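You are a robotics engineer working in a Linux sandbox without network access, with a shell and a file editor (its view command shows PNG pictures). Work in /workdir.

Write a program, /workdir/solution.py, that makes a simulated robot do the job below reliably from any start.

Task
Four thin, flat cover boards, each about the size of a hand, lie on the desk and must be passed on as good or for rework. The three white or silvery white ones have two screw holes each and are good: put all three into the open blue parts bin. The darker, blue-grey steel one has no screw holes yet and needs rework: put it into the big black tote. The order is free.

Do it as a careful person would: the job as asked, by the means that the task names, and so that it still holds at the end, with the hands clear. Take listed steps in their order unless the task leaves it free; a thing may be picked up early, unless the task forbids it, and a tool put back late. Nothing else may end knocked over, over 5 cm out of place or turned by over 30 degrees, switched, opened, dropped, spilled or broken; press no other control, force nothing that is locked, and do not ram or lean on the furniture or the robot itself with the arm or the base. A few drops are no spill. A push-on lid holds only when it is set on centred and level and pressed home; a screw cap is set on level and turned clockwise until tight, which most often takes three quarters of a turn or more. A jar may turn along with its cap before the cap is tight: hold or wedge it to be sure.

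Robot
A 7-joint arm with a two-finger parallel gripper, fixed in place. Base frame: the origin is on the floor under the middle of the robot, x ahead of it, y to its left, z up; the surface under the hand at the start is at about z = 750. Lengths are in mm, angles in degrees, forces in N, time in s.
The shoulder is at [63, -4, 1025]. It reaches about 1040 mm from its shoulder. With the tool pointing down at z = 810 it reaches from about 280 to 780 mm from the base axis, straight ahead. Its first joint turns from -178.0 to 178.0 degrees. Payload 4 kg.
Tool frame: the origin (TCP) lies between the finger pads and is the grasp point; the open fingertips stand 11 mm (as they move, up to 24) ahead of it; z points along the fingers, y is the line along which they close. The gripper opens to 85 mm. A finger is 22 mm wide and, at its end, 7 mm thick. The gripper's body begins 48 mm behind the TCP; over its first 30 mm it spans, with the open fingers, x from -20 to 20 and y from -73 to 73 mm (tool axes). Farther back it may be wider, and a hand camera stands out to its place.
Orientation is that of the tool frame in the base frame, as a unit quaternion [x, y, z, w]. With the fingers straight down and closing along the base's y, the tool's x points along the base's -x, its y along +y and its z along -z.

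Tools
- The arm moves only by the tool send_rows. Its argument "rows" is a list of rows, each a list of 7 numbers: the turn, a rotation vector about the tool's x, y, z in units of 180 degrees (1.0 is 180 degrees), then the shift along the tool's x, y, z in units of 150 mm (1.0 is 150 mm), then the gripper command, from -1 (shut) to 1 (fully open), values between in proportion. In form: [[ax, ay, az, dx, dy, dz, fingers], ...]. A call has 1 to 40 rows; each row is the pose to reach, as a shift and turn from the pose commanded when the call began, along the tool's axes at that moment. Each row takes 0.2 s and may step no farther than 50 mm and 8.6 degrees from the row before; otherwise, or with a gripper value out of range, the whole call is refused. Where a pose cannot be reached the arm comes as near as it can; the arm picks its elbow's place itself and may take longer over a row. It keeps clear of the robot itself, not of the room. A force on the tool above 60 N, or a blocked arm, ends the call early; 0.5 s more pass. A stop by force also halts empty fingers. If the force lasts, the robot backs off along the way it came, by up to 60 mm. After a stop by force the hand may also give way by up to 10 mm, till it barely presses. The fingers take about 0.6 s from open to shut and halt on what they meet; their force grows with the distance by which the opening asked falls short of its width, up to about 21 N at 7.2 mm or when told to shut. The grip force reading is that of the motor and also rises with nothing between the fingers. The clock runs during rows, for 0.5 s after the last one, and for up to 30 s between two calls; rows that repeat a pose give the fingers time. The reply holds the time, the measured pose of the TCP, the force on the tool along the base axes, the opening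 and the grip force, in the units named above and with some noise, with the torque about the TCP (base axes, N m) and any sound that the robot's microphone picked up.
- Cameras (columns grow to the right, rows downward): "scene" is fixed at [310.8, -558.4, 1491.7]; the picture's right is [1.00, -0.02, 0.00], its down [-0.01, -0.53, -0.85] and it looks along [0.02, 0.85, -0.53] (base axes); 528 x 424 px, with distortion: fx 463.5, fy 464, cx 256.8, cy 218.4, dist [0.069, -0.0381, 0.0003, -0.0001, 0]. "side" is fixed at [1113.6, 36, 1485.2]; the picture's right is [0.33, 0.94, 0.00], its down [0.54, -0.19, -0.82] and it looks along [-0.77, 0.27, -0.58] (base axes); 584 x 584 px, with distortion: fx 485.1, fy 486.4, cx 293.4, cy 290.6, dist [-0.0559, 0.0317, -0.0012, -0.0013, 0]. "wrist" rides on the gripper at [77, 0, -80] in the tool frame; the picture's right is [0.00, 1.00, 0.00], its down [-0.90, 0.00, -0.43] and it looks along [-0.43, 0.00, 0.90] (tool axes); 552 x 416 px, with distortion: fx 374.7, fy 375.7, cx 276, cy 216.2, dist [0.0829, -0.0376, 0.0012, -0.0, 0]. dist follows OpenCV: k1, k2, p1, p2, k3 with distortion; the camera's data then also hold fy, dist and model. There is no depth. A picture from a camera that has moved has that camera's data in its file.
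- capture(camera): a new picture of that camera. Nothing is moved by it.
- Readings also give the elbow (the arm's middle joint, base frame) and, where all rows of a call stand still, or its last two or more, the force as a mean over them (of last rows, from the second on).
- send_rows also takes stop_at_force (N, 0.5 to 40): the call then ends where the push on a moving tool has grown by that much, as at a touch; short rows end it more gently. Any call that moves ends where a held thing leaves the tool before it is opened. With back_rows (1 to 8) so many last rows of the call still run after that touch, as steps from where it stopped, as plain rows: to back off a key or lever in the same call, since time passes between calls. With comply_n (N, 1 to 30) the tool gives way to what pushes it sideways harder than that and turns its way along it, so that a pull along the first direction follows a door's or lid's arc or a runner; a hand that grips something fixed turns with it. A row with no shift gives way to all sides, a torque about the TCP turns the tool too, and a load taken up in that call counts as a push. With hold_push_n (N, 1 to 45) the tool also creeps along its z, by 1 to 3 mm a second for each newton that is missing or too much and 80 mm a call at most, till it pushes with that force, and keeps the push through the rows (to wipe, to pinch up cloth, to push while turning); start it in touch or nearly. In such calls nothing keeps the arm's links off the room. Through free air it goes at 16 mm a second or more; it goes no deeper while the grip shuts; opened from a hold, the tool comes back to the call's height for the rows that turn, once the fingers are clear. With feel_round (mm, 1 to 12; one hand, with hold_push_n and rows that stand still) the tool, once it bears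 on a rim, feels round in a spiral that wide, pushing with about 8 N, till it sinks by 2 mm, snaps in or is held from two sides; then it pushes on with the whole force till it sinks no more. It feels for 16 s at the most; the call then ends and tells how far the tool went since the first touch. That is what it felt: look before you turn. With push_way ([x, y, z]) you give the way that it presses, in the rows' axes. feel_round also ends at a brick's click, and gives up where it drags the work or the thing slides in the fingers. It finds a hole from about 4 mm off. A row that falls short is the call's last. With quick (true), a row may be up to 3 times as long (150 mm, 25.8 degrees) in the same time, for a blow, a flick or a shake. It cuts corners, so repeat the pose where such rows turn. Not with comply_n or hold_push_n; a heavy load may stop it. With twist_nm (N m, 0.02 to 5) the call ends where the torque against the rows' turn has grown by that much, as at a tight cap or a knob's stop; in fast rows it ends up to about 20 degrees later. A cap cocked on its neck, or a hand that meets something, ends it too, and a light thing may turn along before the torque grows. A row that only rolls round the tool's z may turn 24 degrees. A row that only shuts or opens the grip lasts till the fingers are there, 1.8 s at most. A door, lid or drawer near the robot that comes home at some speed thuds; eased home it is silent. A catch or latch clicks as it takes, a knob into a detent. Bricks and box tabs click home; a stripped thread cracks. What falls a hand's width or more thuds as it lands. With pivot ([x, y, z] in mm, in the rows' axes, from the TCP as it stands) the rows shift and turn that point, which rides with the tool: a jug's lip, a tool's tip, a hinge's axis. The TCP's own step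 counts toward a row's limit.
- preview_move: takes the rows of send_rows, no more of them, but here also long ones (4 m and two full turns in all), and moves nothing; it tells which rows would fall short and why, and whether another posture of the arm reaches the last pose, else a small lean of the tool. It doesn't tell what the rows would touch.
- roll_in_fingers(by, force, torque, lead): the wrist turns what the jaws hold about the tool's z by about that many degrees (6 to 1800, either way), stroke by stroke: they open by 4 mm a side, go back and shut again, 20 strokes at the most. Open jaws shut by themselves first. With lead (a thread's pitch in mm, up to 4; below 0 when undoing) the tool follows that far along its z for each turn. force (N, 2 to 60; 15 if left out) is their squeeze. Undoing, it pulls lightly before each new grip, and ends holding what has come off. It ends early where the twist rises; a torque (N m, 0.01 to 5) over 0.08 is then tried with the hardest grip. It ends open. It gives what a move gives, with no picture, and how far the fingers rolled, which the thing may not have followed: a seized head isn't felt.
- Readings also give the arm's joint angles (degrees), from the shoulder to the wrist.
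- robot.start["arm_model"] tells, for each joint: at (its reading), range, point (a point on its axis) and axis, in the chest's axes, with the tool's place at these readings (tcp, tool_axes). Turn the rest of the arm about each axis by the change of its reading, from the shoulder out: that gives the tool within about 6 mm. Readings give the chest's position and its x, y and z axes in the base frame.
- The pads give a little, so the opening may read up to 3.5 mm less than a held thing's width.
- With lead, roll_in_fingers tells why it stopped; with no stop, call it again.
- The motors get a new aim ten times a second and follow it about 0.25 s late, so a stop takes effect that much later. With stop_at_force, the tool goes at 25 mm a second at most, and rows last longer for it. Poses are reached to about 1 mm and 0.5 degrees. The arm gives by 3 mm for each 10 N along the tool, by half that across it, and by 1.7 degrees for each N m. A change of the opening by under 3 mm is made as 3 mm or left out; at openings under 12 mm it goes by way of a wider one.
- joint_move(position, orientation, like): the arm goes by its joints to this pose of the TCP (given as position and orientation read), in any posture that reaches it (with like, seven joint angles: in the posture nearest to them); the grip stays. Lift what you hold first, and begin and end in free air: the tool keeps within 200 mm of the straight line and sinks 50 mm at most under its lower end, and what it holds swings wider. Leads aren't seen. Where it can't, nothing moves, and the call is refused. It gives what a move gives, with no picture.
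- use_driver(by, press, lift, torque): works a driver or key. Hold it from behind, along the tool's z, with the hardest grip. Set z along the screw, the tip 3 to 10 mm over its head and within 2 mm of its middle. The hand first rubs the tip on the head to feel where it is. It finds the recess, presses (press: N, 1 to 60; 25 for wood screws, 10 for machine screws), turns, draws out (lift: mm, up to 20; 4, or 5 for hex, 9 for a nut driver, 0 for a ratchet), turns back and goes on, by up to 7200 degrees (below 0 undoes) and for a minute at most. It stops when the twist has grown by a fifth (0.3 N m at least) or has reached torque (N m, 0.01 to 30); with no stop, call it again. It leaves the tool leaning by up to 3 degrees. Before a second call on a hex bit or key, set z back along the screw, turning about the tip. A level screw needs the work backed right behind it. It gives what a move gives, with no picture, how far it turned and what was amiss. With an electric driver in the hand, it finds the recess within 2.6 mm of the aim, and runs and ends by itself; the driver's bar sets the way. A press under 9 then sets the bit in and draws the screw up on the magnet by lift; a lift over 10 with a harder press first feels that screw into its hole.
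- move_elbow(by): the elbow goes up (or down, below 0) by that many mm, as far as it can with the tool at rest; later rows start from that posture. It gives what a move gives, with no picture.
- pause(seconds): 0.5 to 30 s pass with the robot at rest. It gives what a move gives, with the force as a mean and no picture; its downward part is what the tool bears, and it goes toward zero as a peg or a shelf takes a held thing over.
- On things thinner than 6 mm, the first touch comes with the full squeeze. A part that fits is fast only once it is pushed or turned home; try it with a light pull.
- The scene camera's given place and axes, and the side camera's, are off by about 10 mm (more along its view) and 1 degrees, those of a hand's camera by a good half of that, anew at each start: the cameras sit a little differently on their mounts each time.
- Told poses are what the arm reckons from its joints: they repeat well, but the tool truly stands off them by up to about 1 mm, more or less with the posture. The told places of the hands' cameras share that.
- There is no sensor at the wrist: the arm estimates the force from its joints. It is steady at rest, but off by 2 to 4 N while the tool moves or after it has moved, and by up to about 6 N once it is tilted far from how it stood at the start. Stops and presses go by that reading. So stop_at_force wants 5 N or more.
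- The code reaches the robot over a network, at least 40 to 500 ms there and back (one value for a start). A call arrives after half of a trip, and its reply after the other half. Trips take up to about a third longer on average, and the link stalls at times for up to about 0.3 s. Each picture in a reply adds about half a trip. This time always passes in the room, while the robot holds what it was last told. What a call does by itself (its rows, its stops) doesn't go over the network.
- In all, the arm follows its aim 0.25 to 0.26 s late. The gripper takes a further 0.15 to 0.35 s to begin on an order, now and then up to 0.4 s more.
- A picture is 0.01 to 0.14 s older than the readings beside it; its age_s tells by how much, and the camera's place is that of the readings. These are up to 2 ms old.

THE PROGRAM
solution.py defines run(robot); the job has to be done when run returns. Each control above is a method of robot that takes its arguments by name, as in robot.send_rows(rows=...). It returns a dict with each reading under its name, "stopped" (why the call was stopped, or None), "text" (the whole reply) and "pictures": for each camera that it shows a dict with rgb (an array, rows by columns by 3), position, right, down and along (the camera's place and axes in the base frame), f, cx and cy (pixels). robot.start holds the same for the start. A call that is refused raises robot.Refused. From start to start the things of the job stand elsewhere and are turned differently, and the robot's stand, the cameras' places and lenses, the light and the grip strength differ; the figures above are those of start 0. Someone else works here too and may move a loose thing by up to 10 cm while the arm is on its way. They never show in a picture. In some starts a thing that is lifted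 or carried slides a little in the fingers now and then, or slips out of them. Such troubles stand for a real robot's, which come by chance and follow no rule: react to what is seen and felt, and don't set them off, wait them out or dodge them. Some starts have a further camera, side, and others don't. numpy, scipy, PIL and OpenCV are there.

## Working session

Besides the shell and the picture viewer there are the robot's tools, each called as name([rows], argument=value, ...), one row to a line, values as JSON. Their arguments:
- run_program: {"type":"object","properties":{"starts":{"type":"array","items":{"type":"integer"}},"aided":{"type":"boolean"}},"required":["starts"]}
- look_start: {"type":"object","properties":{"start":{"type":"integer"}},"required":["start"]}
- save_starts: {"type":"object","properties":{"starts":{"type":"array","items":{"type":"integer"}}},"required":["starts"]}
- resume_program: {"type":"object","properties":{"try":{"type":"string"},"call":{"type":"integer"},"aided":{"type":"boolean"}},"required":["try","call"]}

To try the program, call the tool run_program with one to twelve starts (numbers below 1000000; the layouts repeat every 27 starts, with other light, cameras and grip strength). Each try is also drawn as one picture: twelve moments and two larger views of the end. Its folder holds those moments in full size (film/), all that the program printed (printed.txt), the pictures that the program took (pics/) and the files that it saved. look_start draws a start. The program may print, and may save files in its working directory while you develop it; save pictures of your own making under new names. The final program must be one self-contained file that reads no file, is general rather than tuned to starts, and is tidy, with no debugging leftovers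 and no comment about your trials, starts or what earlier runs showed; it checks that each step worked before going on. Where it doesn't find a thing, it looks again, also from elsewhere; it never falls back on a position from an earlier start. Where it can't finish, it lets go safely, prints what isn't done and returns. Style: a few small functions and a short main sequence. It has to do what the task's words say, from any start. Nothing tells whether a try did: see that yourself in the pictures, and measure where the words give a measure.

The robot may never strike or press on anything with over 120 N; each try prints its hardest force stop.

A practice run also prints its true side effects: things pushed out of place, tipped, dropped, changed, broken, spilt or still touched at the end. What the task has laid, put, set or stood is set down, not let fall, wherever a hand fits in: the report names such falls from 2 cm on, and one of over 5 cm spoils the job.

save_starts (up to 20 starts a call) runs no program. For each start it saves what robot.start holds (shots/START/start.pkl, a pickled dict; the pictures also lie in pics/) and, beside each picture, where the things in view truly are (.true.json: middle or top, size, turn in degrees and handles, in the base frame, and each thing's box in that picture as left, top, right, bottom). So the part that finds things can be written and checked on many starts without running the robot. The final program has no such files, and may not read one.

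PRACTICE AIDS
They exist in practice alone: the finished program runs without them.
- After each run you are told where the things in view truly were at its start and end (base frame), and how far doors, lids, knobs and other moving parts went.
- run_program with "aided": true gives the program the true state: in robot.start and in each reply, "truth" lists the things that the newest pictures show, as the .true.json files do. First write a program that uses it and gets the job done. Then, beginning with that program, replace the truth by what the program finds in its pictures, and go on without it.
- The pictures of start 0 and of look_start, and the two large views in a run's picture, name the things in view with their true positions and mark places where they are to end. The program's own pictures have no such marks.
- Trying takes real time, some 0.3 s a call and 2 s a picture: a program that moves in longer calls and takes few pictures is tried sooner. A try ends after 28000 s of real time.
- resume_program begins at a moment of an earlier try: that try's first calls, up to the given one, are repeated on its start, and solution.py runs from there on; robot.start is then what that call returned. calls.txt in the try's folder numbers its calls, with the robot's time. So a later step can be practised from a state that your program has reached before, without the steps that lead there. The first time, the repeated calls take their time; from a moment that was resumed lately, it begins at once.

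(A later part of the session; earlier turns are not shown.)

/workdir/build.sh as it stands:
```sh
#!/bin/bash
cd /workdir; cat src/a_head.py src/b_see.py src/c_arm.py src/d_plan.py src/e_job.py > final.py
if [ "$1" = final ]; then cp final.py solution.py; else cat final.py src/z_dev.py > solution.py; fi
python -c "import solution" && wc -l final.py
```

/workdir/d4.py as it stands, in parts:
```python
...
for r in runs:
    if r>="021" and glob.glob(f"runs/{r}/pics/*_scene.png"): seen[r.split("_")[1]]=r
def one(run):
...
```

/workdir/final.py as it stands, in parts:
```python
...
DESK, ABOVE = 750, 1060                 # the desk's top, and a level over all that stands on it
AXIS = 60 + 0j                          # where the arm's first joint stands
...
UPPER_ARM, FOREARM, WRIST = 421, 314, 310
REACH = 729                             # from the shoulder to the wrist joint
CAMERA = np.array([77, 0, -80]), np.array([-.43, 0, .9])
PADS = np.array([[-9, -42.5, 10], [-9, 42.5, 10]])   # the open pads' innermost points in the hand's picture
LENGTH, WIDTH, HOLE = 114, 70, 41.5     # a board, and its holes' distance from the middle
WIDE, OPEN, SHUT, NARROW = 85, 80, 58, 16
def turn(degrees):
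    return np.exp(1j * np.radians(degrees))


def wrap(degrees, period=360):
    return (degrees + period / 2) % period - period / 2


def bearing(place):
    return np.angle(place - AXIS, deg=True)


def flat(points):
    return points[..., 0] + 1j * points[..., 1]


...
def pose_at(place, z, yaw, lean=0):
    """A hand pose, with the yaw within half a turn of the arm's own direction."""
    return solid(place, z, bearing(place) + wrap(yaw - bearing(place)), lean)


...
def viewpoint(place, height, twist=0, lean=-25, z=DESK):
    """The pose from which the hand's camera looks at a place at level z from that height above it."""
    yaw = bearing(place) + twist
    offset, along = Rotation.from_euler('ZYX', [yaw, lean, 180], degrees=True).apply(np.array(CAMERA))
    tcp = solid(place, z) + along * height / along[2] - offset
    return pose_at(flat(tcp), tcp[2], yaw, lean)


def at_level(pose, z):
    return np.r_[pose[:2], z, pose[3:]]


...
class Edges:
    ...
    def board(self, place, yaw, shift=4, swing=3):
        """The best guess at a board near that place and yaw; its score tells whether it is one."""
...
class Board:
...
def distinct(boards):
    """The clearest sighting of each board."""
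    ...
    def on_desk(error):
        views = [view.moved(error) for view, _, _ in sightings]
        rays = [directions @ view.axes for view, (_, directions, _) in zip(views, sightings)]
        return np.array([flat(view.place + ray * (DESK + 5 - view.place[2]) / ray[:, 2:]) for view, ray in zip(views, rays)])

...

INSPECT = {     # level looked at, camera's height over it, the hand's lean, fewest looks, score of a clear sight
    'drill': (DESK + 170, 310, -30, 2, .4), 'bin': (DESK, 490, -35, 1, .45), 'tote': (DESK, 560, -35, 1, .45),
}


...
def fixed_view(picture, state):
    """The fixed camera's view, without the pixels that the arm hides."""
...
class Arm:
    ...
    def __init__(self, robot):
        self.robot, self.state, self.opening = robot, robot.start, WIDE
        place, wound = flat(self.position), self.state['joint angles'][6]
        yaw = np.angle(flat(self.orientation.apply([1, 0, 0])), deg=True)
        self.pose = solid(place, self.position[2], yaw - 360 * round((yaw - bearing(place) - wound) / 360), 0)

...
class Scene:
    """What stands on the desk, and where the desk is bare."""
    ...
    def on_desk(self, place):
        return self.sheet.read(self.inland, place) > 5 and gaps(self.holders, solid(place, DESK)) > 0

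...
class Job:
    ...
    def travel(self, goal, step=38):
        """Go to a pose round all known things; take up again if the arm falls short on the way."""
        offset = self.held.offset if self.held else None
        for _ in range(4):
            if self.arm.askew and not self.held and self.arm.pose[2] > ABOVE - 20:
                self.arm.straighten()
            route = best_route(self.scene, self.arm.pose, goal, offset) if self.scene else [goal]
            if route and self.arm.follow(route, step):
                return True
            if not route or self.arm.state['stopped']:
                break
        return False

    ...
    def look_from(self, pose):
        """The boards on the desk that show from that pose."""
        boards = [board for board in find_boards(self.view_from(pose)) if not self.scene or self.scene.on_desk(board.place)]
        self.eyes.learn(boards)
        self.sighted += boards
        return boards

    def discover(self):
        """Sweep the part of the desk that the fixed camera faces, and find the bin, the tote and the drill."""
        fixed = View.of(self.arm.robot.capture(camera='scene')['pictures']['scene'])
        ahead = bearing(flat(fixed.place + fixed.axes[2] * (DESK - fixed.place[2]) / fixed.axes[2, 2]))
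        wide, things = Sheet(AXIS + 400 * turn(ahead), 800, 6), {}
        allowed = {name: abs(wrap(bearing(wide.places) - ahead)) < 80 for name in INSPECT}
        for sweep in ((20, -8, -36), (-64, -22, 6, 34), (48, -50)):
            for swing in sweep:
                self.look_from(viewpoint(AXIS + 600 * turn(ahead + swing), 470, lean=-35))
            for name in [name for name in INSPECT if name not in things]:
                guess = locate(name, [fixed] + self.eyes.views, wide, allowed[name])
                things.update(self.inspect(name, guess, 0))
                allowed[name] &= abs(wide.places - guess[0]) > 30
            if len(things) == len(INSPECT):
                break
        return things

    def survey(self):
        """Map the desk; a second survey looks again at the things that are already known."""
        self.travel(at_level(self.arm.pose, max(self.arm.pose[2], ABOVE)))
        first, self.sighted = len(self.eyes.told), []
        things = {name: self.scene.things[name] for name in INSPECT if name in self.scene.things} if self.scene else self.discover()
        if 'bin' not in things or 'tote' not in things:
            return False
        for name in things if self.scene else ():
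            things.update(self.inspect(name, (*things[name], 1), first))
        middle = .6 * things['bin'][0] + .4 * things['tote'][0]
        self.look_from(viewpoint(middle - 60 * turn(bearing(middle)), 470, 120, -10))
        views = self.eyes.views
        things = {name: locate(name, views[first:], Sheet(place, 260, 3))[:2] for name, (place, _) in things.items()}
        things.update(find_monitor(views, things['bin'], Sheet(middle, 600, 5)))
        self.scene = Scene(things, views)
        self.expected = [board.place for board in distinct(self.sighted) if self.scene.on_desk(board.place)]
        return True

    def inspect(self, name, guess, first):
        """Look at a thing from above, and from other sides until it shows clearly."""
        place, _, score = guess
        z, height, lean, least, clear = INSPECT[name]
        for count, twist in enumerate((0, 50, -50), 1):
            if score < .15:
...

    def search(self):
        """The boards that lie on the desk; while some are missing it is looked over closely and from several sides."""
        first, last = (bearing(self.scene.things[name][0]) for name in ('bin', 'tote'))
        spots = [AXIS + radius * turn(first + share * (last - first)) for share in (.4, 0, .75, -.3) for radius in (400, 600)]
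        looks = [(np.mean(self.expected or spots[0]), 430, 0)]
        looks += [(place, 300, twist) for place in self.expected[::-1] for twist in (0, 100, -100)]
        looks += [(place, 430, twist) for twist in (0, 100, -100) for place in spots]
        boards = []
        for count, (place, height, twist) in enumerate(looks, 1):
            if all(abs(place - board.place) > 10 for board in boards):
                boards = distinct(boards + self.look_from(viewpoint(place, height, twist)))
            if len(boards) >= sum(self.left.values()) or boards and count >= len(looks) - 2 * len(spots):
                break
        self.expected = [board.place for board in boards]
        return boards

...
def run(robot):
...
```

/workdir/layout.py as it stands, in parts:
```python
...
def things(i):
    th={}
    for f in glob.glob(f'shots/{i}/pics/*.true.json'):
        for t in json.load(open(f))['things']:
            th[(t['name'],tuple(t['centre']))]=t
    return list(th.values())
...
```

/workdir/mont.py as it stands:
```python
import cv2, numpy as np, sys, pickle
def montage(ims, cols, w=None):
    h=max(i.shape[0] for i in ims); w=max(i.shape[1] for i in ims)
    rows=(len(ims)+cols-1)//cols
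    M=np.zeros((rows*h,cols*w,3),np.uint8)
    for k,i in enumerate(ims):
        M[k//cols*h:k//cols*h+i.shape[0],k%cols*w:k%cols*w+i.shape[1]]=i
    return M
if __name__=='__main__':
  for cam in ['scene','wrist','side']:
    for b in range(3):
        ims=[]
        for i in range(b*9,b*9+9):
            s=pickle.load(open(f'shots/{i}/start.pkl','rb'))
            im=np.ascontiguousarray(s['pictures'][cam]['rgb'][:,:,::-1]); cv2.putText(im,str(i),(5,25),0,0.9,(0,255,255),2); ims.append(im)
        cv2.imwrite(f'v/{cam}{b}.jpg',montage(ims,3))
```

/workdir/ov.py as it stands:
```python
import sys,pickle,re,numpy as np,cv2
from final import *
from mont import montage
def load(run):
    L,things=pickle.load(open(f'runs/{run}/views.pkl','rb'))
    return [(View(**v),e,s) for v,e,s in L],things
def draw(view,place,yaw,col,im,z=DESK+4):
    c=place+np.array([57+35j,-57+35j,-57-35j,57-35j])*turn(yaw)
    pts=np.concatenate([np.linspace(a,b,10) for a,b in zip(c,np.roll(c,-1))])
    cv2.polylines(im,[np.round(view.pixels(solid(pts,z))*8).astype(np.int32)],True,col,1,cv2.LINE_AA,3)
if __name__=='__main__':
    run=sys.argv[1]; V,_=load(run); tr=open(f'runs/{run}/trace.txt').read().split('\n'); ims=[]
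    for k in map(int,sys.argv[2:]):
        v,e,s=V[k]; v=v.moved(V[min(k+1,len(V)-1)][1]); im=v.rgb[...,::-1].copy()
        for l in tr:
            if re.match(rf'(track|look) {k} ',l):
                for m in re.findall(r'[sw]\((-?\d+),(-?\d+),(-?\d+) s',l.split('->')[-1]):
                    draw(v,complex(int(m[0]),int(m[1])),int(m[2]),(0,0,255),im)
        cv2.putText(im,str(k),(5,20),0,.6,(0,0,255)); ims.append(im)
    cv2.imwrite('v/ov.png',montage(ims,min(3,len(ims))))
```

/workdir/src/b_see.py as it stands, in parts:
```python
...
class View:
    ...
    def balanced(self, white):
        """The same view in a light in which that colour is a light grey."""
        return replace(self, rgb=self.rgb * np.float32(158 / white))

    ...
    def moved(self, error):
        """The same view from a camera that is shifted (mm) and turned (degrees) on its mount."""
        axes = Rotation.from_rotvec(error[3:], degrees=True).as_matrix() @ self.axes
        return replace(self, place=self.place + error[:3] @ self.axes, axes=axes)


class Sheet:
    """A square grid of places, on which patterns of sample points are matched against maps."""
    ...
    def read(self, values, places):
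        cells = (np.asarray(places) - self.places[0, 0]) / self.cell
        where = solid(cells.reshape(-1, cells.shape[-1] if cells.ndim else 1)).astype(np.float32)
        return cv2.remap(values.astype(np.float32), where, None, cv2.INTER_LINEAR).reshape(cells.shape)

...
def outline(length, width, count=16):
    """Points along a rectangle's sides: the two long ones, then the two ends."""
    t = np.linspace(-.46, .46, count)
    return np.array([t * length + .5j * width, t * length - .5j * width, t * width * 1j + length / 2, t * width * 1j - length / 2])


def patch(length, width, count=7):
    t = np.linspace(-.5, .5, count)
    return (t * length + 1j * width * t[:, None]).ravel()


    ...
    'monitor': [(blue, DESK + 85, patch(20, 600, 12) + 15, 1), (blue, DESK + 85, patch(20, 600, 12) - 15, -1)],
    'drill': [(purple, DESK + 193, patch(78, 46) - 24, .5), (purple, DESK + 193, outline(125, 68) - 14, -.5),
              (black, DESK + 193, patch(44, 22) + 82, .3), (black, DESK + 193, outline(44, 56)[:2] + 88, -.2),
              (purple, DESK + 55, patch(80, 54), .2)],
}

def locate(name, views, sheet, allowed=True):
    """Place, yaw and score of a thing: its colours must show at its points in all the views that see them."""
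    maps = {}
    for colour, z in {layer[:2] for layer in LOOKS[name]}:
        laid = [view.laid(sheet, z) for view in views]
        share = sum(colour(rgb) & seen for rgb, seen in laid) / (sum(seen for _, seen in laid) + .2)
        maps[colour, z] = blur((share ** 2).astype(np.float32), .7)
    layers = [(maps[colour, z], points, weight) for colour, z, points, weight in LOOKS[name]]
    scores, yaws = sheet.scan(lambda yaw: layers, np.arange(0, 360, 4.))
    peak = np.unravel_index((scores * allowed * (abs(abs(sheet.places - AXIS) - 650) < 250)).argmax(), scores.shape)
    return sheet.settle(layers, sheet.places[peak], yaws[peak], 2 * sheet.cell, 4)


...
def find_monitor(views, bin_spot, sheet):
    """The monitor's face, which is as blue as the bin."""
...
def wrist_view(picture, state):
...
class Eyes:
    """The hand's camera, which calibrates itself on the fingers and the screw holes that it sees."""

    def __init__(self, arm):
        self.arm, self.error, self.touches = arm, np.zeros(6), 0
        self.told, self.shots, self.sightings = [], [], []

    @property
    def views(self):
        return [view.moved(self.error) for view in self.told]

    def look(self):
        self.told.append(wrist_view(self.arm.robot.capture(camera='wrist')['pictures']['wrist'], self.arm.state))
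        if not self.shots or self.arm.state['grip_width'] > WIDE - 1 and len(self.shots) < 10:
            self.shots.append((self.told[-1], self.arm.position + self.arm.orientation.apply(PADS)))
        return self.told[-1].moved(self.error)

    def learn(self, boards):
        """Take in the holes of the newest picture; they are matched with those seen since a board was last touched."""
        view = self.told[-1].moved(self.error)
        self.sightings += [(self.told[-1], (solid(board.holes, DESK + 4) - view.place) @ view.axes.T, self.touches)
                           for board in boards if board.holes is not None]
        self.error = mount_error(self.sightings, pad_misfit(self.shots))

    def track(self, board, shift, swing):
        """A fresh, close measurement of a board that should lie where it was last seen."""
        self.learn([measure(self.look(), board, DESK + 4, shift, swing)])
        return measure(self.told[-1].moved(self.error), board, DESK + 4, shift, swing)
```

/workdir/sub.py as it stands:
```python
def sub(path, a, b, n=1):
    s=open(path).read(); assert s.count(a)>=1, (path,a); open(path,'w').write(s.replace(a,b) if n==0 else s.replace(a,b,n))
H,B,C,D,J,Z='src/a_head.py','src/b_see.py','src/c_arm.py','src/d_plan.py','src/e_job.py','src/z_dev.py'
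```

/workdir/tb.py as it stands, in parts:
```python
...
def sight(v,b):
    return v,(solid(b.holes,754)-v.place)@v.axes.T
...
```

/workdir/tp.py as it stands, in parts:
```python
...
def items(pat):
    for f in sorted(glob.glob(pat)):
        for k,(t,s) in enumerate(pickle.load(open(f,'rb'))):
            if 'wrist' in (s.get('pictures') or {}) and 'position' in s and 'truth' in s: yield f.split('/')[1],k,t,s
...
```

View /workdir/v/ov.png

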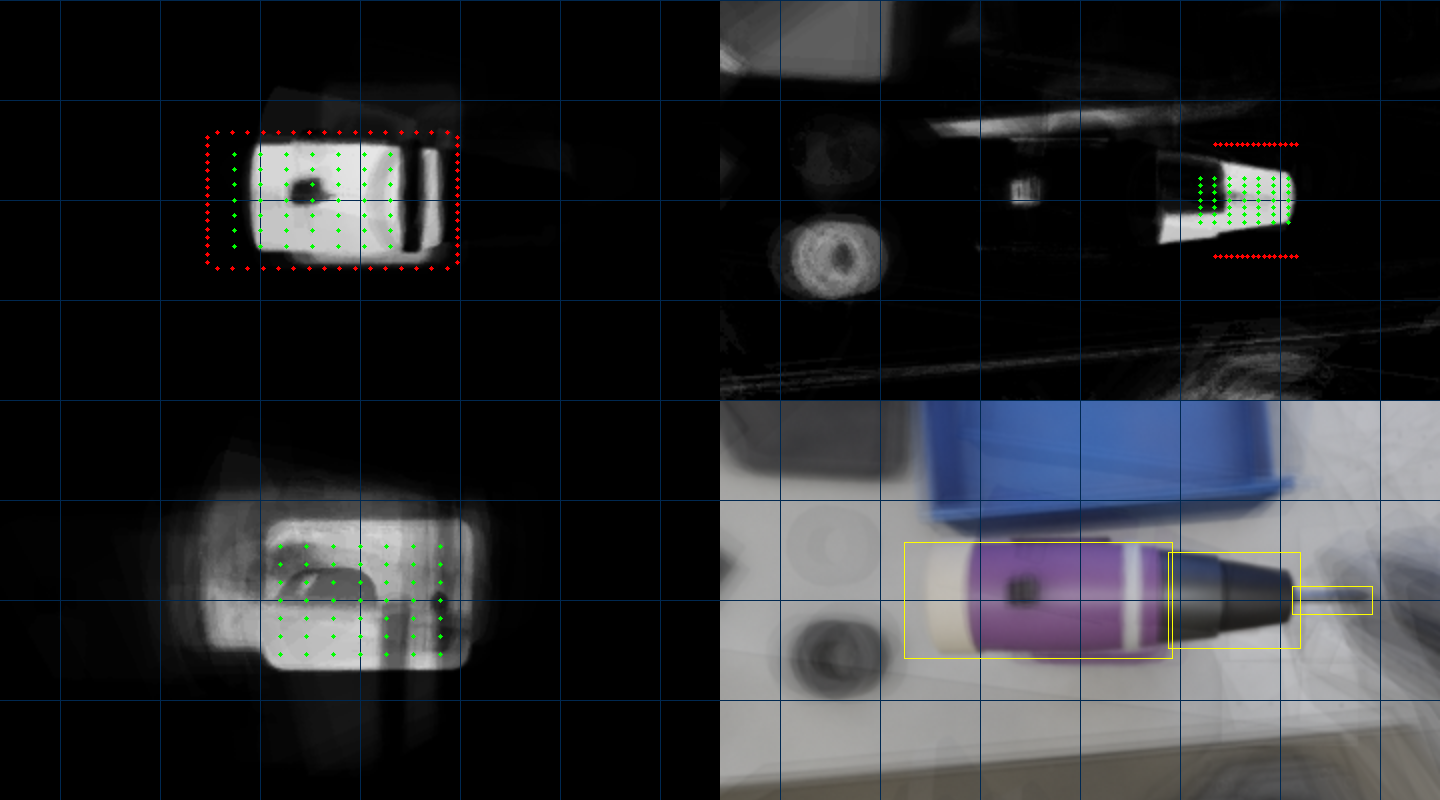

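```bash
cd /workdir; cat > p2.py <<'E'
from sub import *
sub(B,'''    'drill': [(purple, DESK + 193, patch(78, 46) - 24, .5), (purple, DESK + 193, outline(125, 68) - 14, -.5),
              (black, DESK + 193, patch(44, 22) + 82, .3), (black, DESK + 193, outline(44, 56)[:2] + 88, -.2),
              (purple, DESK + 55, patch(80, 54), .2)],''','''    'drill': [(purple, DESK + 193, patch(66, 44) - 17, .25), (purple, DESK + 193, outline(86, 46) - 7, .25),
              (purple, DESK + 193, outline(108, 66) - 7, -.5), (purple, DESK + 55, patch(80, 54) + 4, .2),
              (black, DESK + 193, patch(26, 20) + 88, .3), (black, DESK + 193, outline(44, 56)[:2] + 88, -.2)],''')
sub(B,'''def locate(name, views, sheet, allowed=True):
    """Place, yaw and score of a thing: its colours must show at its points in all the views that see them."""''',
'''def locate(name, views, sheet, allowed=True):
    """Place, yaw and score of a thing: its colours must show at its points in all the views that see them."""
    radius = abs(sheet.places - AXIS)
    allowed = allowed & (radius > 350) & (radius < (REACH if name == 'drill' else 900))''')
sub(B,'''(scores * allowed * (abs(abs(sheet.places - AXIS) - 650) < 250)).argmax()''','''(scores * allowed).argmax()''')
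sub(B,'''        self.told, self.shots, self.sightings = [], [], []''','''        self.told, self.whites, self.shots, self.sightings = [], [], [], []''')
sub(B,'''        self.told.append(wrist_view(self.arm.robot.capture(camera='wrist')['pictures']['wrist'], self.arm.state))
''','''        view = wrist_view(self.arm.robot.capture(camera='wrist')['pictures']['wrist'], self.arm.state)
        self.whites.append(view.desk)
        self.told.append(view.balanced(np.median(self.whites, 0)))
''')
sub(B,'''"""The hand's camera, which calibrates itself on the fingers and the screw holes that it sees."""''','''"""The hand's camera, which calibrates itself on the desk's colour, the fingers and the screw holes that it sees."""''')
E
python p2.py; ./build.sh; sed -i 's/if r>="021" and/if r>="016" and/' d4.py; timeout 575 python d4.py | awk '{print}' | cut -c1-170
```

```text
1027 final.py
start110   | drill e  9 s0.41 next 0.20 | bin e  6 s0.41 next 0.14 | tote e 40 s0.40 next 0.26 || e  1,  2 y 5.4 s0.65 e -1,  1 y 0.5 s0.64 e  0, -0 y-86.7 s0.64
start111   | drill e  8 s0.44 next 0.21 | bin e 29 s0.40 next 0.13 | tote e 38 s0.41 next 0.23 || e  0, -0 y 5.6 s0.64 e -0,  2 y 0.0 s0.60 e -0, -0 y-86.1 s0.65
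start121   | drill e 11 s0.44 next 0.20 | bin e  3 s0.42 next 0.30 | tote e 23 s0.35 next 0.18 || e  3,  1 y 5.1 s0.74 e -1,  0 y 0.0 s0.66 e -0,  0 y-87.1 s0.63
start123   | drill e 18 s0.41 next 0.20 | bin e  4 s0.50 next 0.24 | tote e 32 s0.34 next 0.20 || e  3,  1 y 4.4 s0.70 e -2,  0 y-0.1 s0.65 e  0,  0 y-87.4 s0.64
start125   | drill e 95 s0.30 next 0.26 | bin e  7 s0.56 next 0.14 | tote e 53 s0.28 next 0.17 || e  4,  2 y 3.8 s0.65 e  0, -0 y 0.0 s0.62 e -0,  0 y-87.5 s0.63
start134   | drill e 17 s0.43 next 0.20 | bin e 20 s0.49 next 0.25 | tote e  5 s0.46 next 0.19 || e -0,  1 y 5.4 s0.71 e  1, -1 y 0.5 s0.62 e  0, -0 y-86.6 s0.68
start135   | drill e 12 s0.40 next 0.20 | bin e 17 s0.49 next 0.13 | tote e  7 s0.50 next 0.25 || e  1,  1 y 4.7 s0.72 e -0,  1 y-0.2 s0.63 e  0,  0 y-87.2 s0.67
start136   | drill e 25 s0.44 next 0.18 | bin e  5 s0.63 next 0.34 | tote e 26 s0.46 next 0.17 || e  3,  2 y 5.3 s0.70 e -0, -0 y 0.3 s0.63 e  1, -0 y-87.2 s0.64
start139   | drill e 16 s0.37 next 0.19 | bin e  6 s0.61 next 0.18 | tote e  7 s0.51 next 0.17 || e  2,  1 y 4.4 s0.64 e  1, -0 y 0.0 s0.61 e -0, -0 y-86.9 s0.65
start140   | drill e 26 s0.43 next 0.20 | bin e  4 s0.57 next 0.26 | tote e  6 s0.38 next 0.17 || e  0,  1 y 5.4 s0.72 e  0, -1 y 0.4 s0.62 e  0,  0 y-86.2 s0.64
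start141   | drill e  5 s0.30 next 0.20 | bin e 22 s0.40 next 0.13 | tote e 55 s0.33 next 0.21 || e  3,  2 y 4.7 s0.66 e  0,  0 y-0.2 s0.63 e -0,  0 y-87.3 s0.63
start144   | drill e 23 s0.42 next 0.18 | bin e  8 s0.58 next 0.24 | tote e  7 s0.47 next 0.21 || e  1,  2 y 5.5 s0.68 e  1,  1 y 0.0 s0.64 e  0,  0 y-86.2 s0.63
start146   | drill e  8 s0.52 next 0.30 | bin e 11 s0.46 next 0.25 | tote e1210 s0.25 next 0.25 || e  1,  2 y 5.3 s0.75 e -1,  1 y 0.0 s0.68 e  0,  1 y-86.4 s0.55
start147   | drill e 18 s0.40 next 0.20 | bin e 35 s0.44 next 0.10 | tote e 12 s0.37 next 0.18 || e  3,  1 y 5.1 s0.70 e -0, -1 y-0.6 s0.62 e  0, -0 y-87.4 s0.64
start280   | drill e 40 s0.44 next 0.20 | bin e 17 s0.64 next 0.31 | tote e 62 s0.44 next 0.20 || e  5,  6 y 4.1 s0.70 e  0,  7 y-1.0 s0.61 e  0, -1 y-88.2 s0.54
start284   | drill e 19 s0.42 next 0.22 | bin e 13 s0.49 next 0.16 | tote e 37 s0.40 next 0.18 || e  3,  3 y 4.8 s0.63 e  0, -0 y 0.2 s0.60 e -0,  0 y-86.3 s0.56
start286   | drill e 41 s0.31 next 0.18 | bin e 21 s0.49 next 0.24 | tote e  5 s0.37 next 0.14 || e  1, -1 y 5.8 s0.71 e -0, -0 y 0.3 s0.66 e -0,  1 y-86.4 s0.57
start288   | drill e 16 s0.44 next 0.18 | bin e  7 s0.61 next 0.18 | tote e  4 s0.49 next 0.17 || e  3,  2 y 4.9 s0.71 e  1,  0 y 0.0 s0.66 e -1, -0 y88.5 s0.67
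start289   | drill e 13 s0.43 next 0.20 | bin e  5 s0.46 next 0.23 | tote e  8 s0.45 next 0.18 || e  2,  2 y 5.1 s0.73 e  1, -0 y-0.2 s0.65 e  0,  1 y-86.5 s0.64
start290   | drill e  5 s0.42 next 0.33 | bin e  3 s0.52 next 0.28 | tote e 21 s0.26 next 0.23 || e  3,  4 y 5.2 s0.64 e -1, -1 y 0.3 s0.65 e -0,  0 y-87.1 s0.63
start292   | drill e 12 s0.49 next 0.23 | bin e  9 s0.53 next 0.17 | tote e 60 s0.29 next 0.25 || e  2,  4 y 4.9 s0.74 e  0, -0 y 0.2 s0.62 e  0,  0 y-86.3 s0.65
start293   | drill e 37 s0.35 next 0.21 | bin e 26 s0.39 next 0.16 | tote e 17 s0.32 next 0.28 || e  3,  2 y 5.1 s0.73 e  0,  0 y-0.4 s0.62 e -0,  1 y-87.4 s0.54
start294   | drill e 11 s0.43 next 0.23 | bin e 13 s0.47 next 0.13 | tote e  6 s0.43 next 0.18 || e  2,  2 y 5.3 s0.66 e -1,  3 y-0.1 s0.61 e -0,  0 y-86.5 s0.63
start295   | drill e  5 s0.41 next 0.23 | bin e 32 s0.46 next 0.09 | tote e  4 s0.45 next 0.27 || e  3,  3 y 4.3 s0.70 e  1,  1 y 0.0 s0.59 e -1,  0 y-87.0 s0.58
start1000  | drill e 13 s0.48 next 0.19 | bin e 13 s0.51 next 0.21 | tote e  7 s0.53 next 0.20 || e  2,  3 y 5.0 s0.70 e -1, -1 y 0.1 s0.64 e  0, -0 y-86.7 s0.65
start1001  | drill e 28 s0.31 next 0.20 | bin e 23 s0.46 next 0.15 | tote e 50 s0.31 next 0.17 || e  2,  2 y 4.6 s0.63 e -0, -1 y 0.1 s0.62 e -0, -0 y-87.7 s0.61
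start1002  | drill e 15 s0.31 next 0.20 | bin e 22 s0.42 next 0.19 | tote e 20 s0.48 next 0.18 || e -0,  1 y 5.4 s0.67 e -0, -1 y 0.6 s0.62 e  0,  0 y-86.9 s0.60
start1003  | drill e  7 s0.45 next 0.26 | bin e 32 s0.42 next 0.18 | tote e 82 s0.27 next 0.22 || e  1,  4 y 5.4 s0.67 e -0, -0 y-0.4 s0.64 e -0,  0 y-86.6 s0.71
start1004  | drill e 28 s0.40 next 0.20 | bin e 10 s0.52 next 0.14 | tote e 20 s0.45 next 0.23 || e  5,  3 y 5.5 s0.69 e  0, -1 y 0.2 s0.60 e -0,  0 y-86.8 s0.62
start1005  | drill e  6 s0.47 next 0.21 | bin e 15 s0.51 next 0.18 | tote e 34 s0.26 next 0.19 || e  0,  4 y 5.0 s0.68 e -1,  0 y 0.1 s0.64 e  0, -0 y-86.7 s0.71
start1006  | drill e  6 s0.39 next 0.19 | bin e 19 s0.46 next 0.16 | tote e 36 s0.37 next 0.21 || e  2,  2 y 5.0 s0.64 e  1,  1 y-0.5 s0.62 e  0,  0 y-87.1 s0.64
start2005  | drill e 17 s0.31 next 0.19 | bin e 50 s0.43 next 0.15 | tote e 18 s0.42 next 0.20 || e  1,  3 y 5.6 s0.74 e -0, -1 y 0.6 s0.63 e  1,  1 y-86.4 s0.64
start2006  | drill e 20 s0.45 next 0.23 | bin e 34 s0.32 next 0.25 | tote e 24 s0.24 next 0.19 || e  3,  3 y 4.3 s0.71 e  0,  1 y-0.5 s0.65 e -0,  0 y-87.3 s0.64
start2007  | drill e 14 s0.40 next 0.20 | bin e 46 s0.51 next 0.28 | tote e 44 s0.39 next 0.22 || e  3,  4 y 4.4 s0.67 e -0,  1 y-0.2 s0.64 e -0,  1 y-87.0 s0.61
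start2008  | drill e 19 s0.39 next 0.20 | bin e 56 s0.40 next 0.23 | tote e 68 s0.40 next 0.16 || e  2,  1 y 4.8 s0.74 e -1,  0 y 0.0 s0.61 e  0,  0 y-86.7 s0.66
start2009  | drill e 10 s0.44 next 0.22 | bin e  8 s0.40 next 0.27 | tote e  6 s0.40 next 0.18 || e  4,  4 y 4.5 s0.68 e  0,  1 y-0.3 s0.66 e  0, -0 y-87.2 s0.68
start2010  | drill e 17 s0.38 next 0.20 | bin e 33 s0.44 next 0.15 | tote e 56 s0.39 next 0.20 || e  1,  7 y 6.4 s0.55 e  2,  3 y-0.1 s0.61 e -1, -1 y-86.6 s0.58
start2011  | drill e  5 s0.53 next 0.20 | bin e 13 s0.48 next 0.22 | tote e 13 s0.27 next 0.20 || e -5, -0 y 1.5 s0.65 e-10, -0 y-0.1 s0.57 e -0,  1 y-90.0 s0.55
start2012  | drill e 19 s0.39 next 0.20 | bin e 27 s0.55 next 0.18 | tote e  4 s0.49 next 0.22 || e  6, 10 y 4.6 s0.67 e  1,  0 y 0.1 s0.61 e  0,  0 y-86.6 s0.58
start2013  | drill e 24 s0.39 next 0.20 | bin e 22 s0.47 next 0.32 | tote e  8 s0.40 next 0.17 || e  4,  2 y 4.9 s0.70 e  1,  0 y-0.2 s0.61 e -0,  1 y-87.0 s0.59
start2014  | drill e 45 s0.44 next 0.20 | bin e  5 s0.59 next 0.34 | tote e 40 s0.35 next 0.16 || e  1,  1 y 5.6 s0.66 e -0,  1 y-0.3 s0.65 e -2,  2 y-88.7 s0.46
```

```bash
cd /workdir; cat > d7.py <<'E'
from d3 import *
import layout
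runs=[f.split('/')[1] for f in sorted(glob.glob('runs/*/views.pkl'))]
seen={}
for r in runs:
    if r>="016" and glob.glob(f"runs/{r}/pics/*_scene.png"): seen[r.split("_")[1]]=r
def true_of(n):
    T=layout.things(n%27); b=[t for t in T if t['name']=='cover plates bin'][0]; t=[t for t in T if t['name']=='black storage tote'][0]
    bp=complex(*b['centre'][:2]); u=turn(b['yaw']+180)
    return dict(bin=(bp,b['yaw']+90),tote=(complex(*t['centre'][:2]),t['yaw']),drill=(bp+(-169-22j)*u,b['yaw']+275))
def one(run):
    V,th=load(run); T=true_of(int(run.split('start')[1]))
    n=[int(l.split()[1]) for l in open(f'runs/{run}/trace.txt').read().split('\nsurvey')[0].split('\n') if l.startswith('look')][-1]+1
    vs=[v.balanced(np.median([x[0].desk for x in V[:k+1]],0)).moved(V[n][1]) for k,(v,e,s) in enumerate(V[:n])]
    out=run[4:].ljust(10)+f'n{n:2d}'
    for name in ('drill','bin','tote'):
        p,y,s=locate(name,vs,Sheet(T[name][0],260,3)); d=(p-T[name][0])*turn(-T[name][1]); o=(th[name][0]-T[name][0])*turn(-T[name][1]) if name in th else 999
        out+=f' |{d.real:3.0f},{d.imag:3.0f} y{wrap(y-T[name][1],180):4.1f} s{s:.2f} old{abs(o):3.0f}'
    m=find_monitor(vs,T['bin'],Sheet(.6*T['bin'][0]+.4*T['tote'][0],600,5))
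    if m: p,y=m['monitor']; out+=f' mon {((p-T["bin"][0])*turn(-T["bin"][1]-90)).real:.0f} y{wrap(y-T["bin"][1]-90):.1f}'
    return out+' '+str(np.round(V[n][1]-V[-1][1],1)[:3])
if __name__=='__main__':
  from multiprocessing import Pool
  cv2.setNumThreads(1)
  with Pool(2) as P:
    for o in P.imap(one,seen.values()): print(o,flush=True)
E
timeout 575 python d7.py
```

```text
start110  n 8 |  1,  2 y 0.0 s0.65 old  3 |  1, -2 y-0.6 s0.62 old  1 |  2, -1 y-0.3 s0.65 old  2 mon 147 y-0.1 [ 0.8  0.3 -0.6]
start111  n 8 | -0,  0 y-0.1 s0.64 old  2 |  3, -2 y-0.4 s0.61 old  2 | -1, -1 y 0.1 s0.64 old  1 mon 148 y0.2 [-0.  -0.4 -0.2]
start121  n 8 |  2,  3 y 0.2 s0.73 old  3 |  2, -0 y 0.0 s0.67 old  2 |  1, -1 y 0.0 s0.63 old  2 mon 147 y-0.3 [-3.7  1.5 -0.4]
start123  n 8 |  1,  1 y-0.2 s0.70 old  2 |  2,  0 y 0.6 s0.65 old  1 |  1, -1 y 0.2 s0.63 old  2 mon 146 y0.0 [-3.  -1.9  2.1]
start125  n 8 | -1,  2 y-0.7 s0.65 old  3 |  6, -0 y 0.0 s0.63 old  5 |  0,  2 y-0.4 s0.64 old  2 mon 146 y-0.2 [1.7 1.  1.3]
start134  n 8 | -1,  3 y-0.2 s0.71 old  3 |  1, -1 y-0.3 s0.63 old  2 |  2,  0 y-0.2 s0.69 old  2 mon 145 y-0.2 [1.2 0.7 0.5]
start135  n 8 |  2,  0 y 0.0 s0.72 old  2 | -1,  1 y 0.0 s0.63 old  2 |  2, -3 y-0.3 s0.68 old  3 mon 146 y-0.2 [ 0.7 -2.5 -0.4]
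start136  n 8 |  0,  0 y 0.2 s0.69 old  0 |  3,  1 y 0.0 s0.66 old  4 | -1, -1 y-0.4 s0.63 old  1 mon 150 y-0.4 [-0.6  2.6  0.7]
start139  n 8 | -0,  0 y-0.5 s0.64 old  1 |  4,  0 y-0.6 s0.61 old  4 | -3, -2 y-0.3 s0.65 old  3 mon 148 y0.0 [ 0.2 -0.9 -0.5]
start140  n 8 | -1,  3 y-0.3 s0.71 old  4 |  3, -1 y 0.0 s0.63 old  3 |  1,  2 y 0.2 s0.65 old  3 mon 145 y-0.2 [0.5 0.7 0.5]
start141  n 8 | -0,  4 y-0.2 s0.66 old  4 |  4, -1 y-0.6 s0.61 old  4 |  2, -0 y-0.3 s0.63 old  2 mon 145 y0.1 [ 0.6  0.6 -0.1]
start144  n 8 |  1,  0 y-0.1 s0.69 old  2 |  2,  4 y 0.1 s0.65 old  2 |  0, -2 y 0.0 s0.63 old  2 mon 150 y-0.3 [-0.3  2.7  0.3]
start146  n14 | -1,  0 y-0.3 s0.75 old  2 |  2,  3 y 0.0 s0.66 old  3 | -0,  1 y 0.3 s0.55 old  2 mon 149 y-0.2 [-0.9  2.1  0.2]
start147  n 9 | -1,  2 y-0.3 s0.70 old  3 |  4, -0 y-0.5 s0.61 old  4 |  1,  1 y-0.4 s0.63 old  1 mon 145 y-0.2 [-0.1 -0.1  0.1]
start280  n 8 |  1,  2 y-0.2 s0.70 old  3 |  2,  4 y 0.5 s0.62 old  4 |  1, -4 y-1.0 s0.55 old  3 mon 148 y-0.1 [ 0.1  1.8 -0.4]
start284  n 8 |  4,  1 y-1.3 s0.63 old  5 |  1,  2 y-0.6 s0.61 old  3 |  1, -3 y-0.3 s0.57 old  2 mon 147 y0.5 [ 0.1  0.8 -0.1]
start286  n 8 | -2,  2 y 0.2 s0.71 old  5 |  6, -2 y-0.5 s0.66 old  6 |  1, -0 y 0.1 s0.56 old  1 mon 149 y-0.1 [-0.3  2.9  0.6]
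start288  n 8 |  0,  2 y-0.2 s0.71 old  3 |  4, -1 y-0.3 s0.66 old  3 |  1,  1 y-0.3 s0.66 old  1 mon 147 y-0.3 [-0.4  0.3  0.1]
start289  n 8 | -1,  3 y-0.5 s0.73 old  3 |  5,  3 y-0.5 s0.65 old  5 |  1,  1 y-0.2 s0.64 old  1 mon 148 y-0.2 [ 0.   1.1 -0.1]
start290  n15 | -0, -1 y 0.4 s0.64 old  1 |  3,  7 y 0.2 s0.65 old  6 | -1, -1 y-0.1 s0.64 old  1 mon 151 y-0.3 [-0.5  1.6  0.1]
start292  n 9 |  1,  1 y-0.6 s0.74 old  1 |  2,  3 y-0.5 s0.62 old  4 | -0, -1 y 0.0 s0.65 old  0 mon 148 y0.0 [-0.3  1.8  0.1]
start293  n 8 |  1,  1 y 0.2 s0.73 old  1 |  2,  2 y-0.3 s0.61 old  2 |  1, -2 y 0.0 s0.54 old  2 mon 145 y0.1 [ 0.3 -0.9 -0.3]
start294  n 8 |  0,  1 y 0.0 s0.65 old  2 |  3,  0 y-0.5 s0.61 old  3 | -0,  1 y 0.2 s0.63 old  1 mon 149 y-0.2 [-2.2  3.9  0.5]
start295  n 9 |  4,  2 y-0.6 s0.70 old  7 | -1, -1 y 0.0 s0.59 old  0 |  4, -4 y 0.2 s0.58 old  5 mon 146 y-0.1 [ 1.2 -0.4  0.7]
start1000 n 8 | -1,  3 y-0.5 s0.70 old  4 |  6,  3 y 0.1 s0.64 old  4 | -1,  3 y-0.6 s0.65 old  2 mon 149 y-0.2 [-1.2  3.2 -0.2]
start1001 n 8 |  2,  0 y 0.4 s0.64 old  3 | -1,  2 y 0.5 s0.62 old  2 |  1, -1 y-0.1 s0.61 old  2 mon 146 y-0.2 [ 0.3 -0.5 -0.3]
start1002 n 8 |  3,  2 y-0.3 s0.68 old  4 | -1, -0 y-0.3 s0.63 old  1 |  2, -4 y-0.4 s0.61 old  4 mon 144 y0.2 [ 0.7 -0.6 -0.3]
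start1003 n16 | -1,  3 y 0.4 s0.67 old  4 |  3,  2 y 0.0 s0.64 old  4 |  0, -0 y 0.1 s0.71 old  1 mon 147 y-0.1 [-0.4  1.3  0. ]
start1004 n 8 |  0,  2 y-0.2 s0.69 old  3 |  6,  1 y-0.6 s0.59 old  6 | -0,  1 y 0.0 s0.62 old  1 mon 149 y-0.3 [-0.4  3.   0.2]
start1005 n15 |  0,  3 y 0.5 s0.68 old  3 |  1,  1 y-0.6 s0.65 old  1 |  1, -3 y-0.1 s0.71 old  3 mon 147 y-0.4 [ 1.3 -0.8 -0.1]
start1006 n 8 |  1,  2 y-0.2 s0.64 old  2 |  1, -0 y-0.1 s0.62 old  2 | -0, -3 y-0.4 s0.64 old  3 mon 148 y-0.3 [1.6 2.1 0.4]
start2005 n10 | -1,  1 y 0.0 s0.74 old 21 |  4,  3 y-0.5 s0.62 old  4 |  1, -1 y-0.1 s0.64 old  1 mon 149 y0.2 [-0.4  1.5 -0.5]
start2006 n 8 |  1,  4 y 0.1 s0.71 old  4 |  2, -0 y 0.0 s0.65 old  2 |  2, -1 y-0.4 s0.64 old  3 mon 147 y-0.5 [ 1.   2.1 -0.2]
start2007 n 8 |  0,  4 y-0.1 s0.67 old  4 |  2, -1 y 0.0 s0.64 old  2 |  1, -1 y-0.1 s0.62 old  1 mon 146 y-0.7 [ 0.8  0.2 -0.6]
start2008 n 9 |  1,  2 y 0.1 s0.74 old  3 |  1, -1 y-0.3 s0.62 old  1 |  1, -2 y 0.5 s0.66 old  2 mon 145 y-0.2 [ 0.2  0.3 -0.3]
start2009 n 8 |  1,  2 y-0.6 s0.68 old  2 |  3,  1 y-0.1 s0.66 old  3 | -0,  0 y-0.2 s0.68 old  0 mon 149 y-0.2 [-1.3  4.5  0.1]
start2010 n21 |  2,  0 y 0.5 s0.55 old999 | -2,  3 y-0.6 s0.61 old  7 |  1, -4 y 0.0 s0.58 old  5 mon 148 y0.0 [ 0.7  0.4 -0.2]
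start2011 n 9 | -1,  2 y-0.6 s0.65 old735 | -2, -3 y 2.8 s0.58 old 13 |  1, -1 y-0.4 s0.55 old  1 mon 147 y0.0 [-0.  -0.2 -0.2]
start2012 n 8 | -2,  3 y-0.2 s0.67 old  5 |  6,  7 y 0.9 s0.61 old 10 | -1, -1 y 0.5 s0.58 old  1 mon 151 y0.1 [-0.5  2.1  0.6]
start2013 n 8 |  1,  1 y-0.4 s0.70 old  2 |  2,  1 y-0.2 s0.62 old  3 |  1, -1 y-0.2 s0.59 old  1 mon 149 y-0.2 [-0.2  1.  -0.2]
start2014 n 8 | -1,  2 y 0.5 s0.67 old  3 |  2, -1 y-0.2 s0.66 old  2 |  3, -3 y-0.1 s0.47 old  3 mon 146 y-0.2 [ 1.8 -0.   1.1]
```

```bash
cd /workdir; for r in 019_start146 022_start290 023_start1003 023_start1005; do echo $r; awk '/^survey/{exit} /locate|^inspect/{printf "%s ", $0} END{print ""}' runs/$r/trace.txt | sed 's/  */ /g' | cut -c1-900; done
```

```text
019_start146
 locate drill [(567,140) 136 0.35] locate drill [(582,129) 141 0.47] locate drill [(583,129) 141 0.50] inspect drill [(567,140) 136 0.35] drill[(583,129) 141] locate bin [(690,256) 135 0.47] locate bin [(692,265) 135 0.63] inspect bin [(690,256) 135 0.47] bin[(692,265) 135] locate tote [(816,-190) 139 0.26] locate tote [(928,-139) 76 0.19] locate tote [(715,-34) 43 0.12] inspect tote [(816,-190) 139 0.26] locate tote [(47,806) 137 0.27] locate tote [(39,737) 48 0.51] inspect tote [(47,806) 137 0.27] tote[(39,737) 48] locate drill [(586,129) 141 0.50] locate bin [(692,265) 135 0.66] locate tote [(40,738) 49 0.53] locate monitor [(658,507) 45 0.82] 
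022_start290
 locate drill [(453,151) 334 0.36] locate drill [(586,60) 141 0.44] locate drill [(586,61) 141 0.47] inspect drill [(453,151) 334 0.36] drill[(586,61) 141] locate bin [(692,200) 136 0.52] locate bin [(695,197) 135 0.64] inspect bin [(692,200) 136 0.52] bin[(695,197) 135] locate tote [(454,-236) 56 0.29] locate tote [(559,-101) 136 0.21] locate tote [(574,-25) 135 0.19] locate tote [(706,-156) 136 0.15] inspect tote [(454,-236) 56 0.29] locate tote [(22,657) 44 0.27] locate tote [(39,670) 48 0.59] inspect tote [(22,657) 44 0.27] tote[(39,670) 48] locate drill [(586,61) 141 0.49] locate bin [(694,198) 135 0.64] locate tote [(39,669) 48 0.60] locate monitor [(675,421) 45 0.82] 
023_start1003
 locate drill [(390,831) 263 0.35] locate drill [(451,626) 317 0.19] locate drill [(199,696) 248 0.20] locate drill [(105,688) 249 0.21] inspect drill [(390,831) 263 0.35] locate bin [(703,322) 136 0.39] locate bin [(729,299) 135 0.62] inspect bin [(703,322) 136 0.39] bin[(729,299) 135] locate tote [(70,852) 136 0.25] locate tote [(72,774) 49 0.41] locate tote [(73,774) 48 0.64] inspect tote [(70,852) 136 0.25] tote[(73,774) 48] locate drill [(616,168) 141 0.34] locate drill [(620,162) 141 0.46] locate drill [(619,163) 140 0.47] inspect drill [(616,168) 141 0.34] drill[(619,163) 140] locate bin [(728,300) 135 0.64] locate tote [(74,773) 48 0.71] locate drill [(620,163) 141 0.49] locate monitor [(734,500) 45 0.71] 
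023_start1005
 locate drill [(397,791) 260 0.33] locate drill [(147,653) 248 0.20] locate drill [(187,780) 16.0 0.17] locate drill [(163,866) 134 0.21] inspect drill [(397,791) 260 0.33] locate bin [(718,288) 134 0.52] locate bin [(723,296) 134 0.61] inspect bin [(718,288) 134 0.52] bin[(723,296) 134] locate tote [(68,776) 48 0.32] locate tote [(74,772) 48 0.57] inspect tote [(68,776) 48 0.32] tote[(74,772) 48] locate drill [(615,164) 140 0.22] locate drill [(617,162) 140 0.45] locate drill [(617,164) 140 0.47] inspect drill [(615,164) 140 0.22] drill[(617,164) 140] locate bin [(726,302) 135 0.64] locate tote [(72,775) 48 0.69] locate drill [(619,164) 140 0.48] locate monitor [(734,500) 44 0.73] 
```

```bash
cd /workdir; grep -B1 -A1 "TEXT" runs/025_start2010/trace.txt | cut -c1-200 | sed -n 4,24p; cat > p3.py <<'E'
from sub import *
sub(H,'''REACH = 729                             # from the shoulder to the wrist joint
''','''REACH = 729                             # from the shoulder to the wrist joint
NEAR = 620                              # how far out the hand goes for a look while it doesn't know the desk
''')
sub(B,'''INSPECT = {     # level looked at, camera's height over it, the hand's lean, fewest looks, score of a clear sight
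    'drill': (DESK + 170, 310, -30, 2, .4), 'bin': (DESK, 490, -35, 1, .45), 'tote': (DESK, 560, -35, 1, .45),
}
''','''INSPECT = {     # level looked at, camera's height over it, fewest looks
    'drill': (DESK + 170, 310, 2), 'bin': (DESK, 490, 1), 'tote': (DESK, 560, 1),
}
CLEAR, FAINT = .45, .33     # scores of a thing that shows clearly, and of one that only just shows
''')
s=open(J).read()
a=s.index('    def discover(self):'); b=s.index('    def search(self):')
s=s[:a]+'''    def discover(self):
        """Sweep the part of the desk that the fixed camera faces, and find the bin, the tote and the drill."""
        fixed = fixed_view(self.arm.robot.capture(camera='scene')['pictures']['scene'], self.arm.state)
        ahead = bearing(flat(fixed.place + fixed.axes[2] * (DESK - fixed.place[2]) / fixed.axes[2, 2]))
        wide, found = Sheet(AXIS + 400 * turn(ahead), 800, 6), dict.fromkeys(INSPECT, (0, None))
        allowed = {name: abs(wrap(bearing(wide.places) - ahead)) < 80 for name in INSPECT}
        for sweep in ((20, -8, -36), (-64, -22, 6, 34), (48, -50)):
            missing = [name for name in INSPECT if found[name][0] < CLEAR]
            for swing in sweep if missing else ():
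                self.look_from(viewpoint(AXIS + 600 * turn(ahead + swing), 470, lean=-35))
            for name in missing:
                guess, _, _ = locate(name, [fixed] + self.eyes.views, wide, allowed[name])
                found[name] = max(found[name], self.inspect(name, guess), key=lambda sight: sight[0])
                allowed[name] &= abs(wide.places - guess) > 60
        return {name: place for name, (score, place) in found.items() if score > FAINT}

    def inspect(self, name, place):
        """Look at a thing from above, and from other sides until it shows clearly; return its score and place."""
        z, height, least = INSPECT[name]
        for count, twist in enumerate((0, 50, -50), 1):
            poses = [viewpoint(place, height, twist, lean, z) for lean in range(-32, -60, -3)]
            pose = next((pose for pose in poses if abs(flat(pose) - AXIS) < NEAR), None)
            if pose is not None:
                self.look_from(pose)
            place, _, score = locate(name, self.eyes.views, Sheet(place, 300, 4))
            if count >= least and score > CLEAR or score < .2:
                break
        return score, place

    def survey(self):
        """Map the desk anew; tell whether both holders were found."""
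        self.travel(at_level(self.arm.pose, max(self.arm.pose[2], ABOVE)))
        self.eyes.told, self.sighted = [], []
        places = self.discover()
        self.arm.bumped = False
        if 'bin' not in places or 'tote' not in places:
            return False
        middle = .6 * places['bin'] + .4 * places['tote']
        self.look_from(viewpoint(middle - 60 * turn(bearing(middle)), 470, 120, -10))
        views = self.eyes.views
        things = {name: locate(name, views, Sheet(place, 260, 3))[:2] for name, place in places.items()}
        things.update(find_monitor(views, things['bin'], Sheet(middle, 600, 5)))
        self.scene = Scene(things, views)
        self.expected = [board.place for board in distinct(self.sighted) if self.scene.on_desk(board.place)]
        return True

'''+s[b:]
open(J,'w').write(s)
E
python p3.py; python - <<'E'
import sys; sys.path.insert(0,'/workdir')
from final import *
for name,z,h,rs in (('drill',920,310,(472,611,729)),('bin',750,490,(637,749,900)),('tote',750,560,(668,810,900))):
  for r in rs:
    for tw in (0,50):
        P=[viewpoint(AXIS+r,h,tw,l,z) for l in range(-32,-60,-3)]
        p=next((p for p in P if abs(flat(p)-AXIS)<620),None)
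        print(name,r,tw,None if p is None else np.round([abs(flat(p)-AXIS),p[2],p[3],p[4]]))
E
```

```text
--
   go 1 [488 227 788 17.1 0.00] -> [492 231 799] [-3.3 2.3 19.8] 80 0.10 246 
   TEXT [26.7 40 -4.0 99 7.7 39 -18.3] []
pick False grip(w(518,237,17 s1.18) f0 o32 w80 m48)
   go 1 [492 231 824 17.1 0.00] -> [490 227 813] [-1.10 -1.20 -1.30] 80 0.00 247 
   TEXT [21.8 41 -7.6 94 4.2 48 -13.7] []
   go 3 [490 227 1060 17.1 0.00] -> [490 227 1060] [-0.70 0.30 -0.70] 80 0.00 250 
--
   go 4 [742 293 900 -46 0.00] -> [582 446 895] [0.40 -0.20 1.90] 58 0.10 267 stopped in row 5: the held thing left the tool; the commanded pose is 
   TEXT [43 62 10.0 31 -8.5 87 -142] [stopped in row 5: the held thing left the tool; the commanded pose is now the measured one]
put False [742 293 770 -46 0.00] [582 446 895]
--
   go 1 [488 228 788 17.2 0.00] -> [488 227 805] [0.40 -1.70 0.90] 80 0.10 317 stopped in row 8: the force on the tool passed its limit at 60 N (the 
   TEXT [24.1 40 -5.9 97 5.7 43 -15.4] [stopped in row 8: the force on the tool passed its limit at 60 N (the readings are from after the stop); the commanded pose is now the measured one]
pick False grip(w(518,237,17 s1.19) f0 o32 w80 m48)
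--
   go 1 [487 228 788 17.1 0.00] -> [490 232 799] [-2.7 1.20 17.1] 80 0.10 327 
   TEXT [26.3 40 -4.2 99 6.6 38 -17.4] []
pick False grip(w(518,237,17 s1.20) f0 o32 w80 m23)
   go 1 [490 232 824 17.1 0.00] -> [489 228 813] [0.40 -1.30 -1.00] 80 0.00 328 
   TEXT [22.8 41 -6.8 93 4.3 48 -13.8] []
drill 472 0 [ 414. 1121.    0.  -32.]
drill 472 50 [ 437. 1121.   50.  -32.]
drill 611 0 [ 553. 1121.    0.  -32.]
drill 611 50 [ 575. 1121.   50.  -32.]
drill 729 0 [ 613. 1119.    0.  -47.]
drill 729 50 None
bin 637 0 [ 559. 1131.    0.  -32.]
bin 637 50 [ 590. 1131.   50.  -32.]
bin 749 0 [ 608. 1129.    0.  -41.]
bin 749 50 [ 613. 1131.   50.  -56.]
bin 900 0 [ 605. 1133.    0.  -59.]
bin 900 50 None
tote 668 0 [ 582. 1201.    0.  -32.]
tote 668 50 [ 616. 1201.   50.  -32.]
tote 810 0 [ 596. 1199.    0.  -47.]
tote 810 50 None
tote 900 0 [ 594. 1201.    0.  -56.]
tote 900 50 None
```

```bash
cd /workdir; cat > p4.py <<'E'
from sub import *
sub(J,'''            poses = [viewpoint(place, height, twist, lean, z) for lean in range(-32, -60, -3)]
            pose = next((pose for pose in poses if abs(flat(pose) - AXIS) < NEAR), None)
            if pose is not None:
                self.look_from(pose)
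''','''            pose = viewpoint(place, height, twist, -32 - np.clip(abs(place - AXIS) - 660, 0, 160) / 12, z)
            self.look_from(pose_at(AXIS + min(abs(flat(pose) - AXIS), NEAR) * turn(bearing(flat(pose))), *pose[2:]))
''')
sub(C,'''        self.robot, self.state, self.opening = robot, robot.start, WIDE
''','''        self.robot, self.state, self.opening, self.bumped = robot, robot.start, WIDE, False
''')
sub(J,'''        """Go to a pose round all known things; take up again if the arm falls short on the way."""
        offset = self.held.offset if self.held else None
        for _ in range(4):
''','''        """Go to a pose round all known things; take up again if the arm falls short on the way."""
        offset = self.held.offset if self.held else None
        for _ in range(4):
''')
E
python p4.py; grep -n "bumped\|survey()" src/*.py
```

```text
src/c_arm.py:7:        self.robot, self.state, self.opening, self.bumped = robot, robot.start, WIDE, False
src/e_job.py:76:        self.arm.bumped = False
src/e_job.py:222:            self.survey()
src/e_job.py:288:        if job.survey():
```

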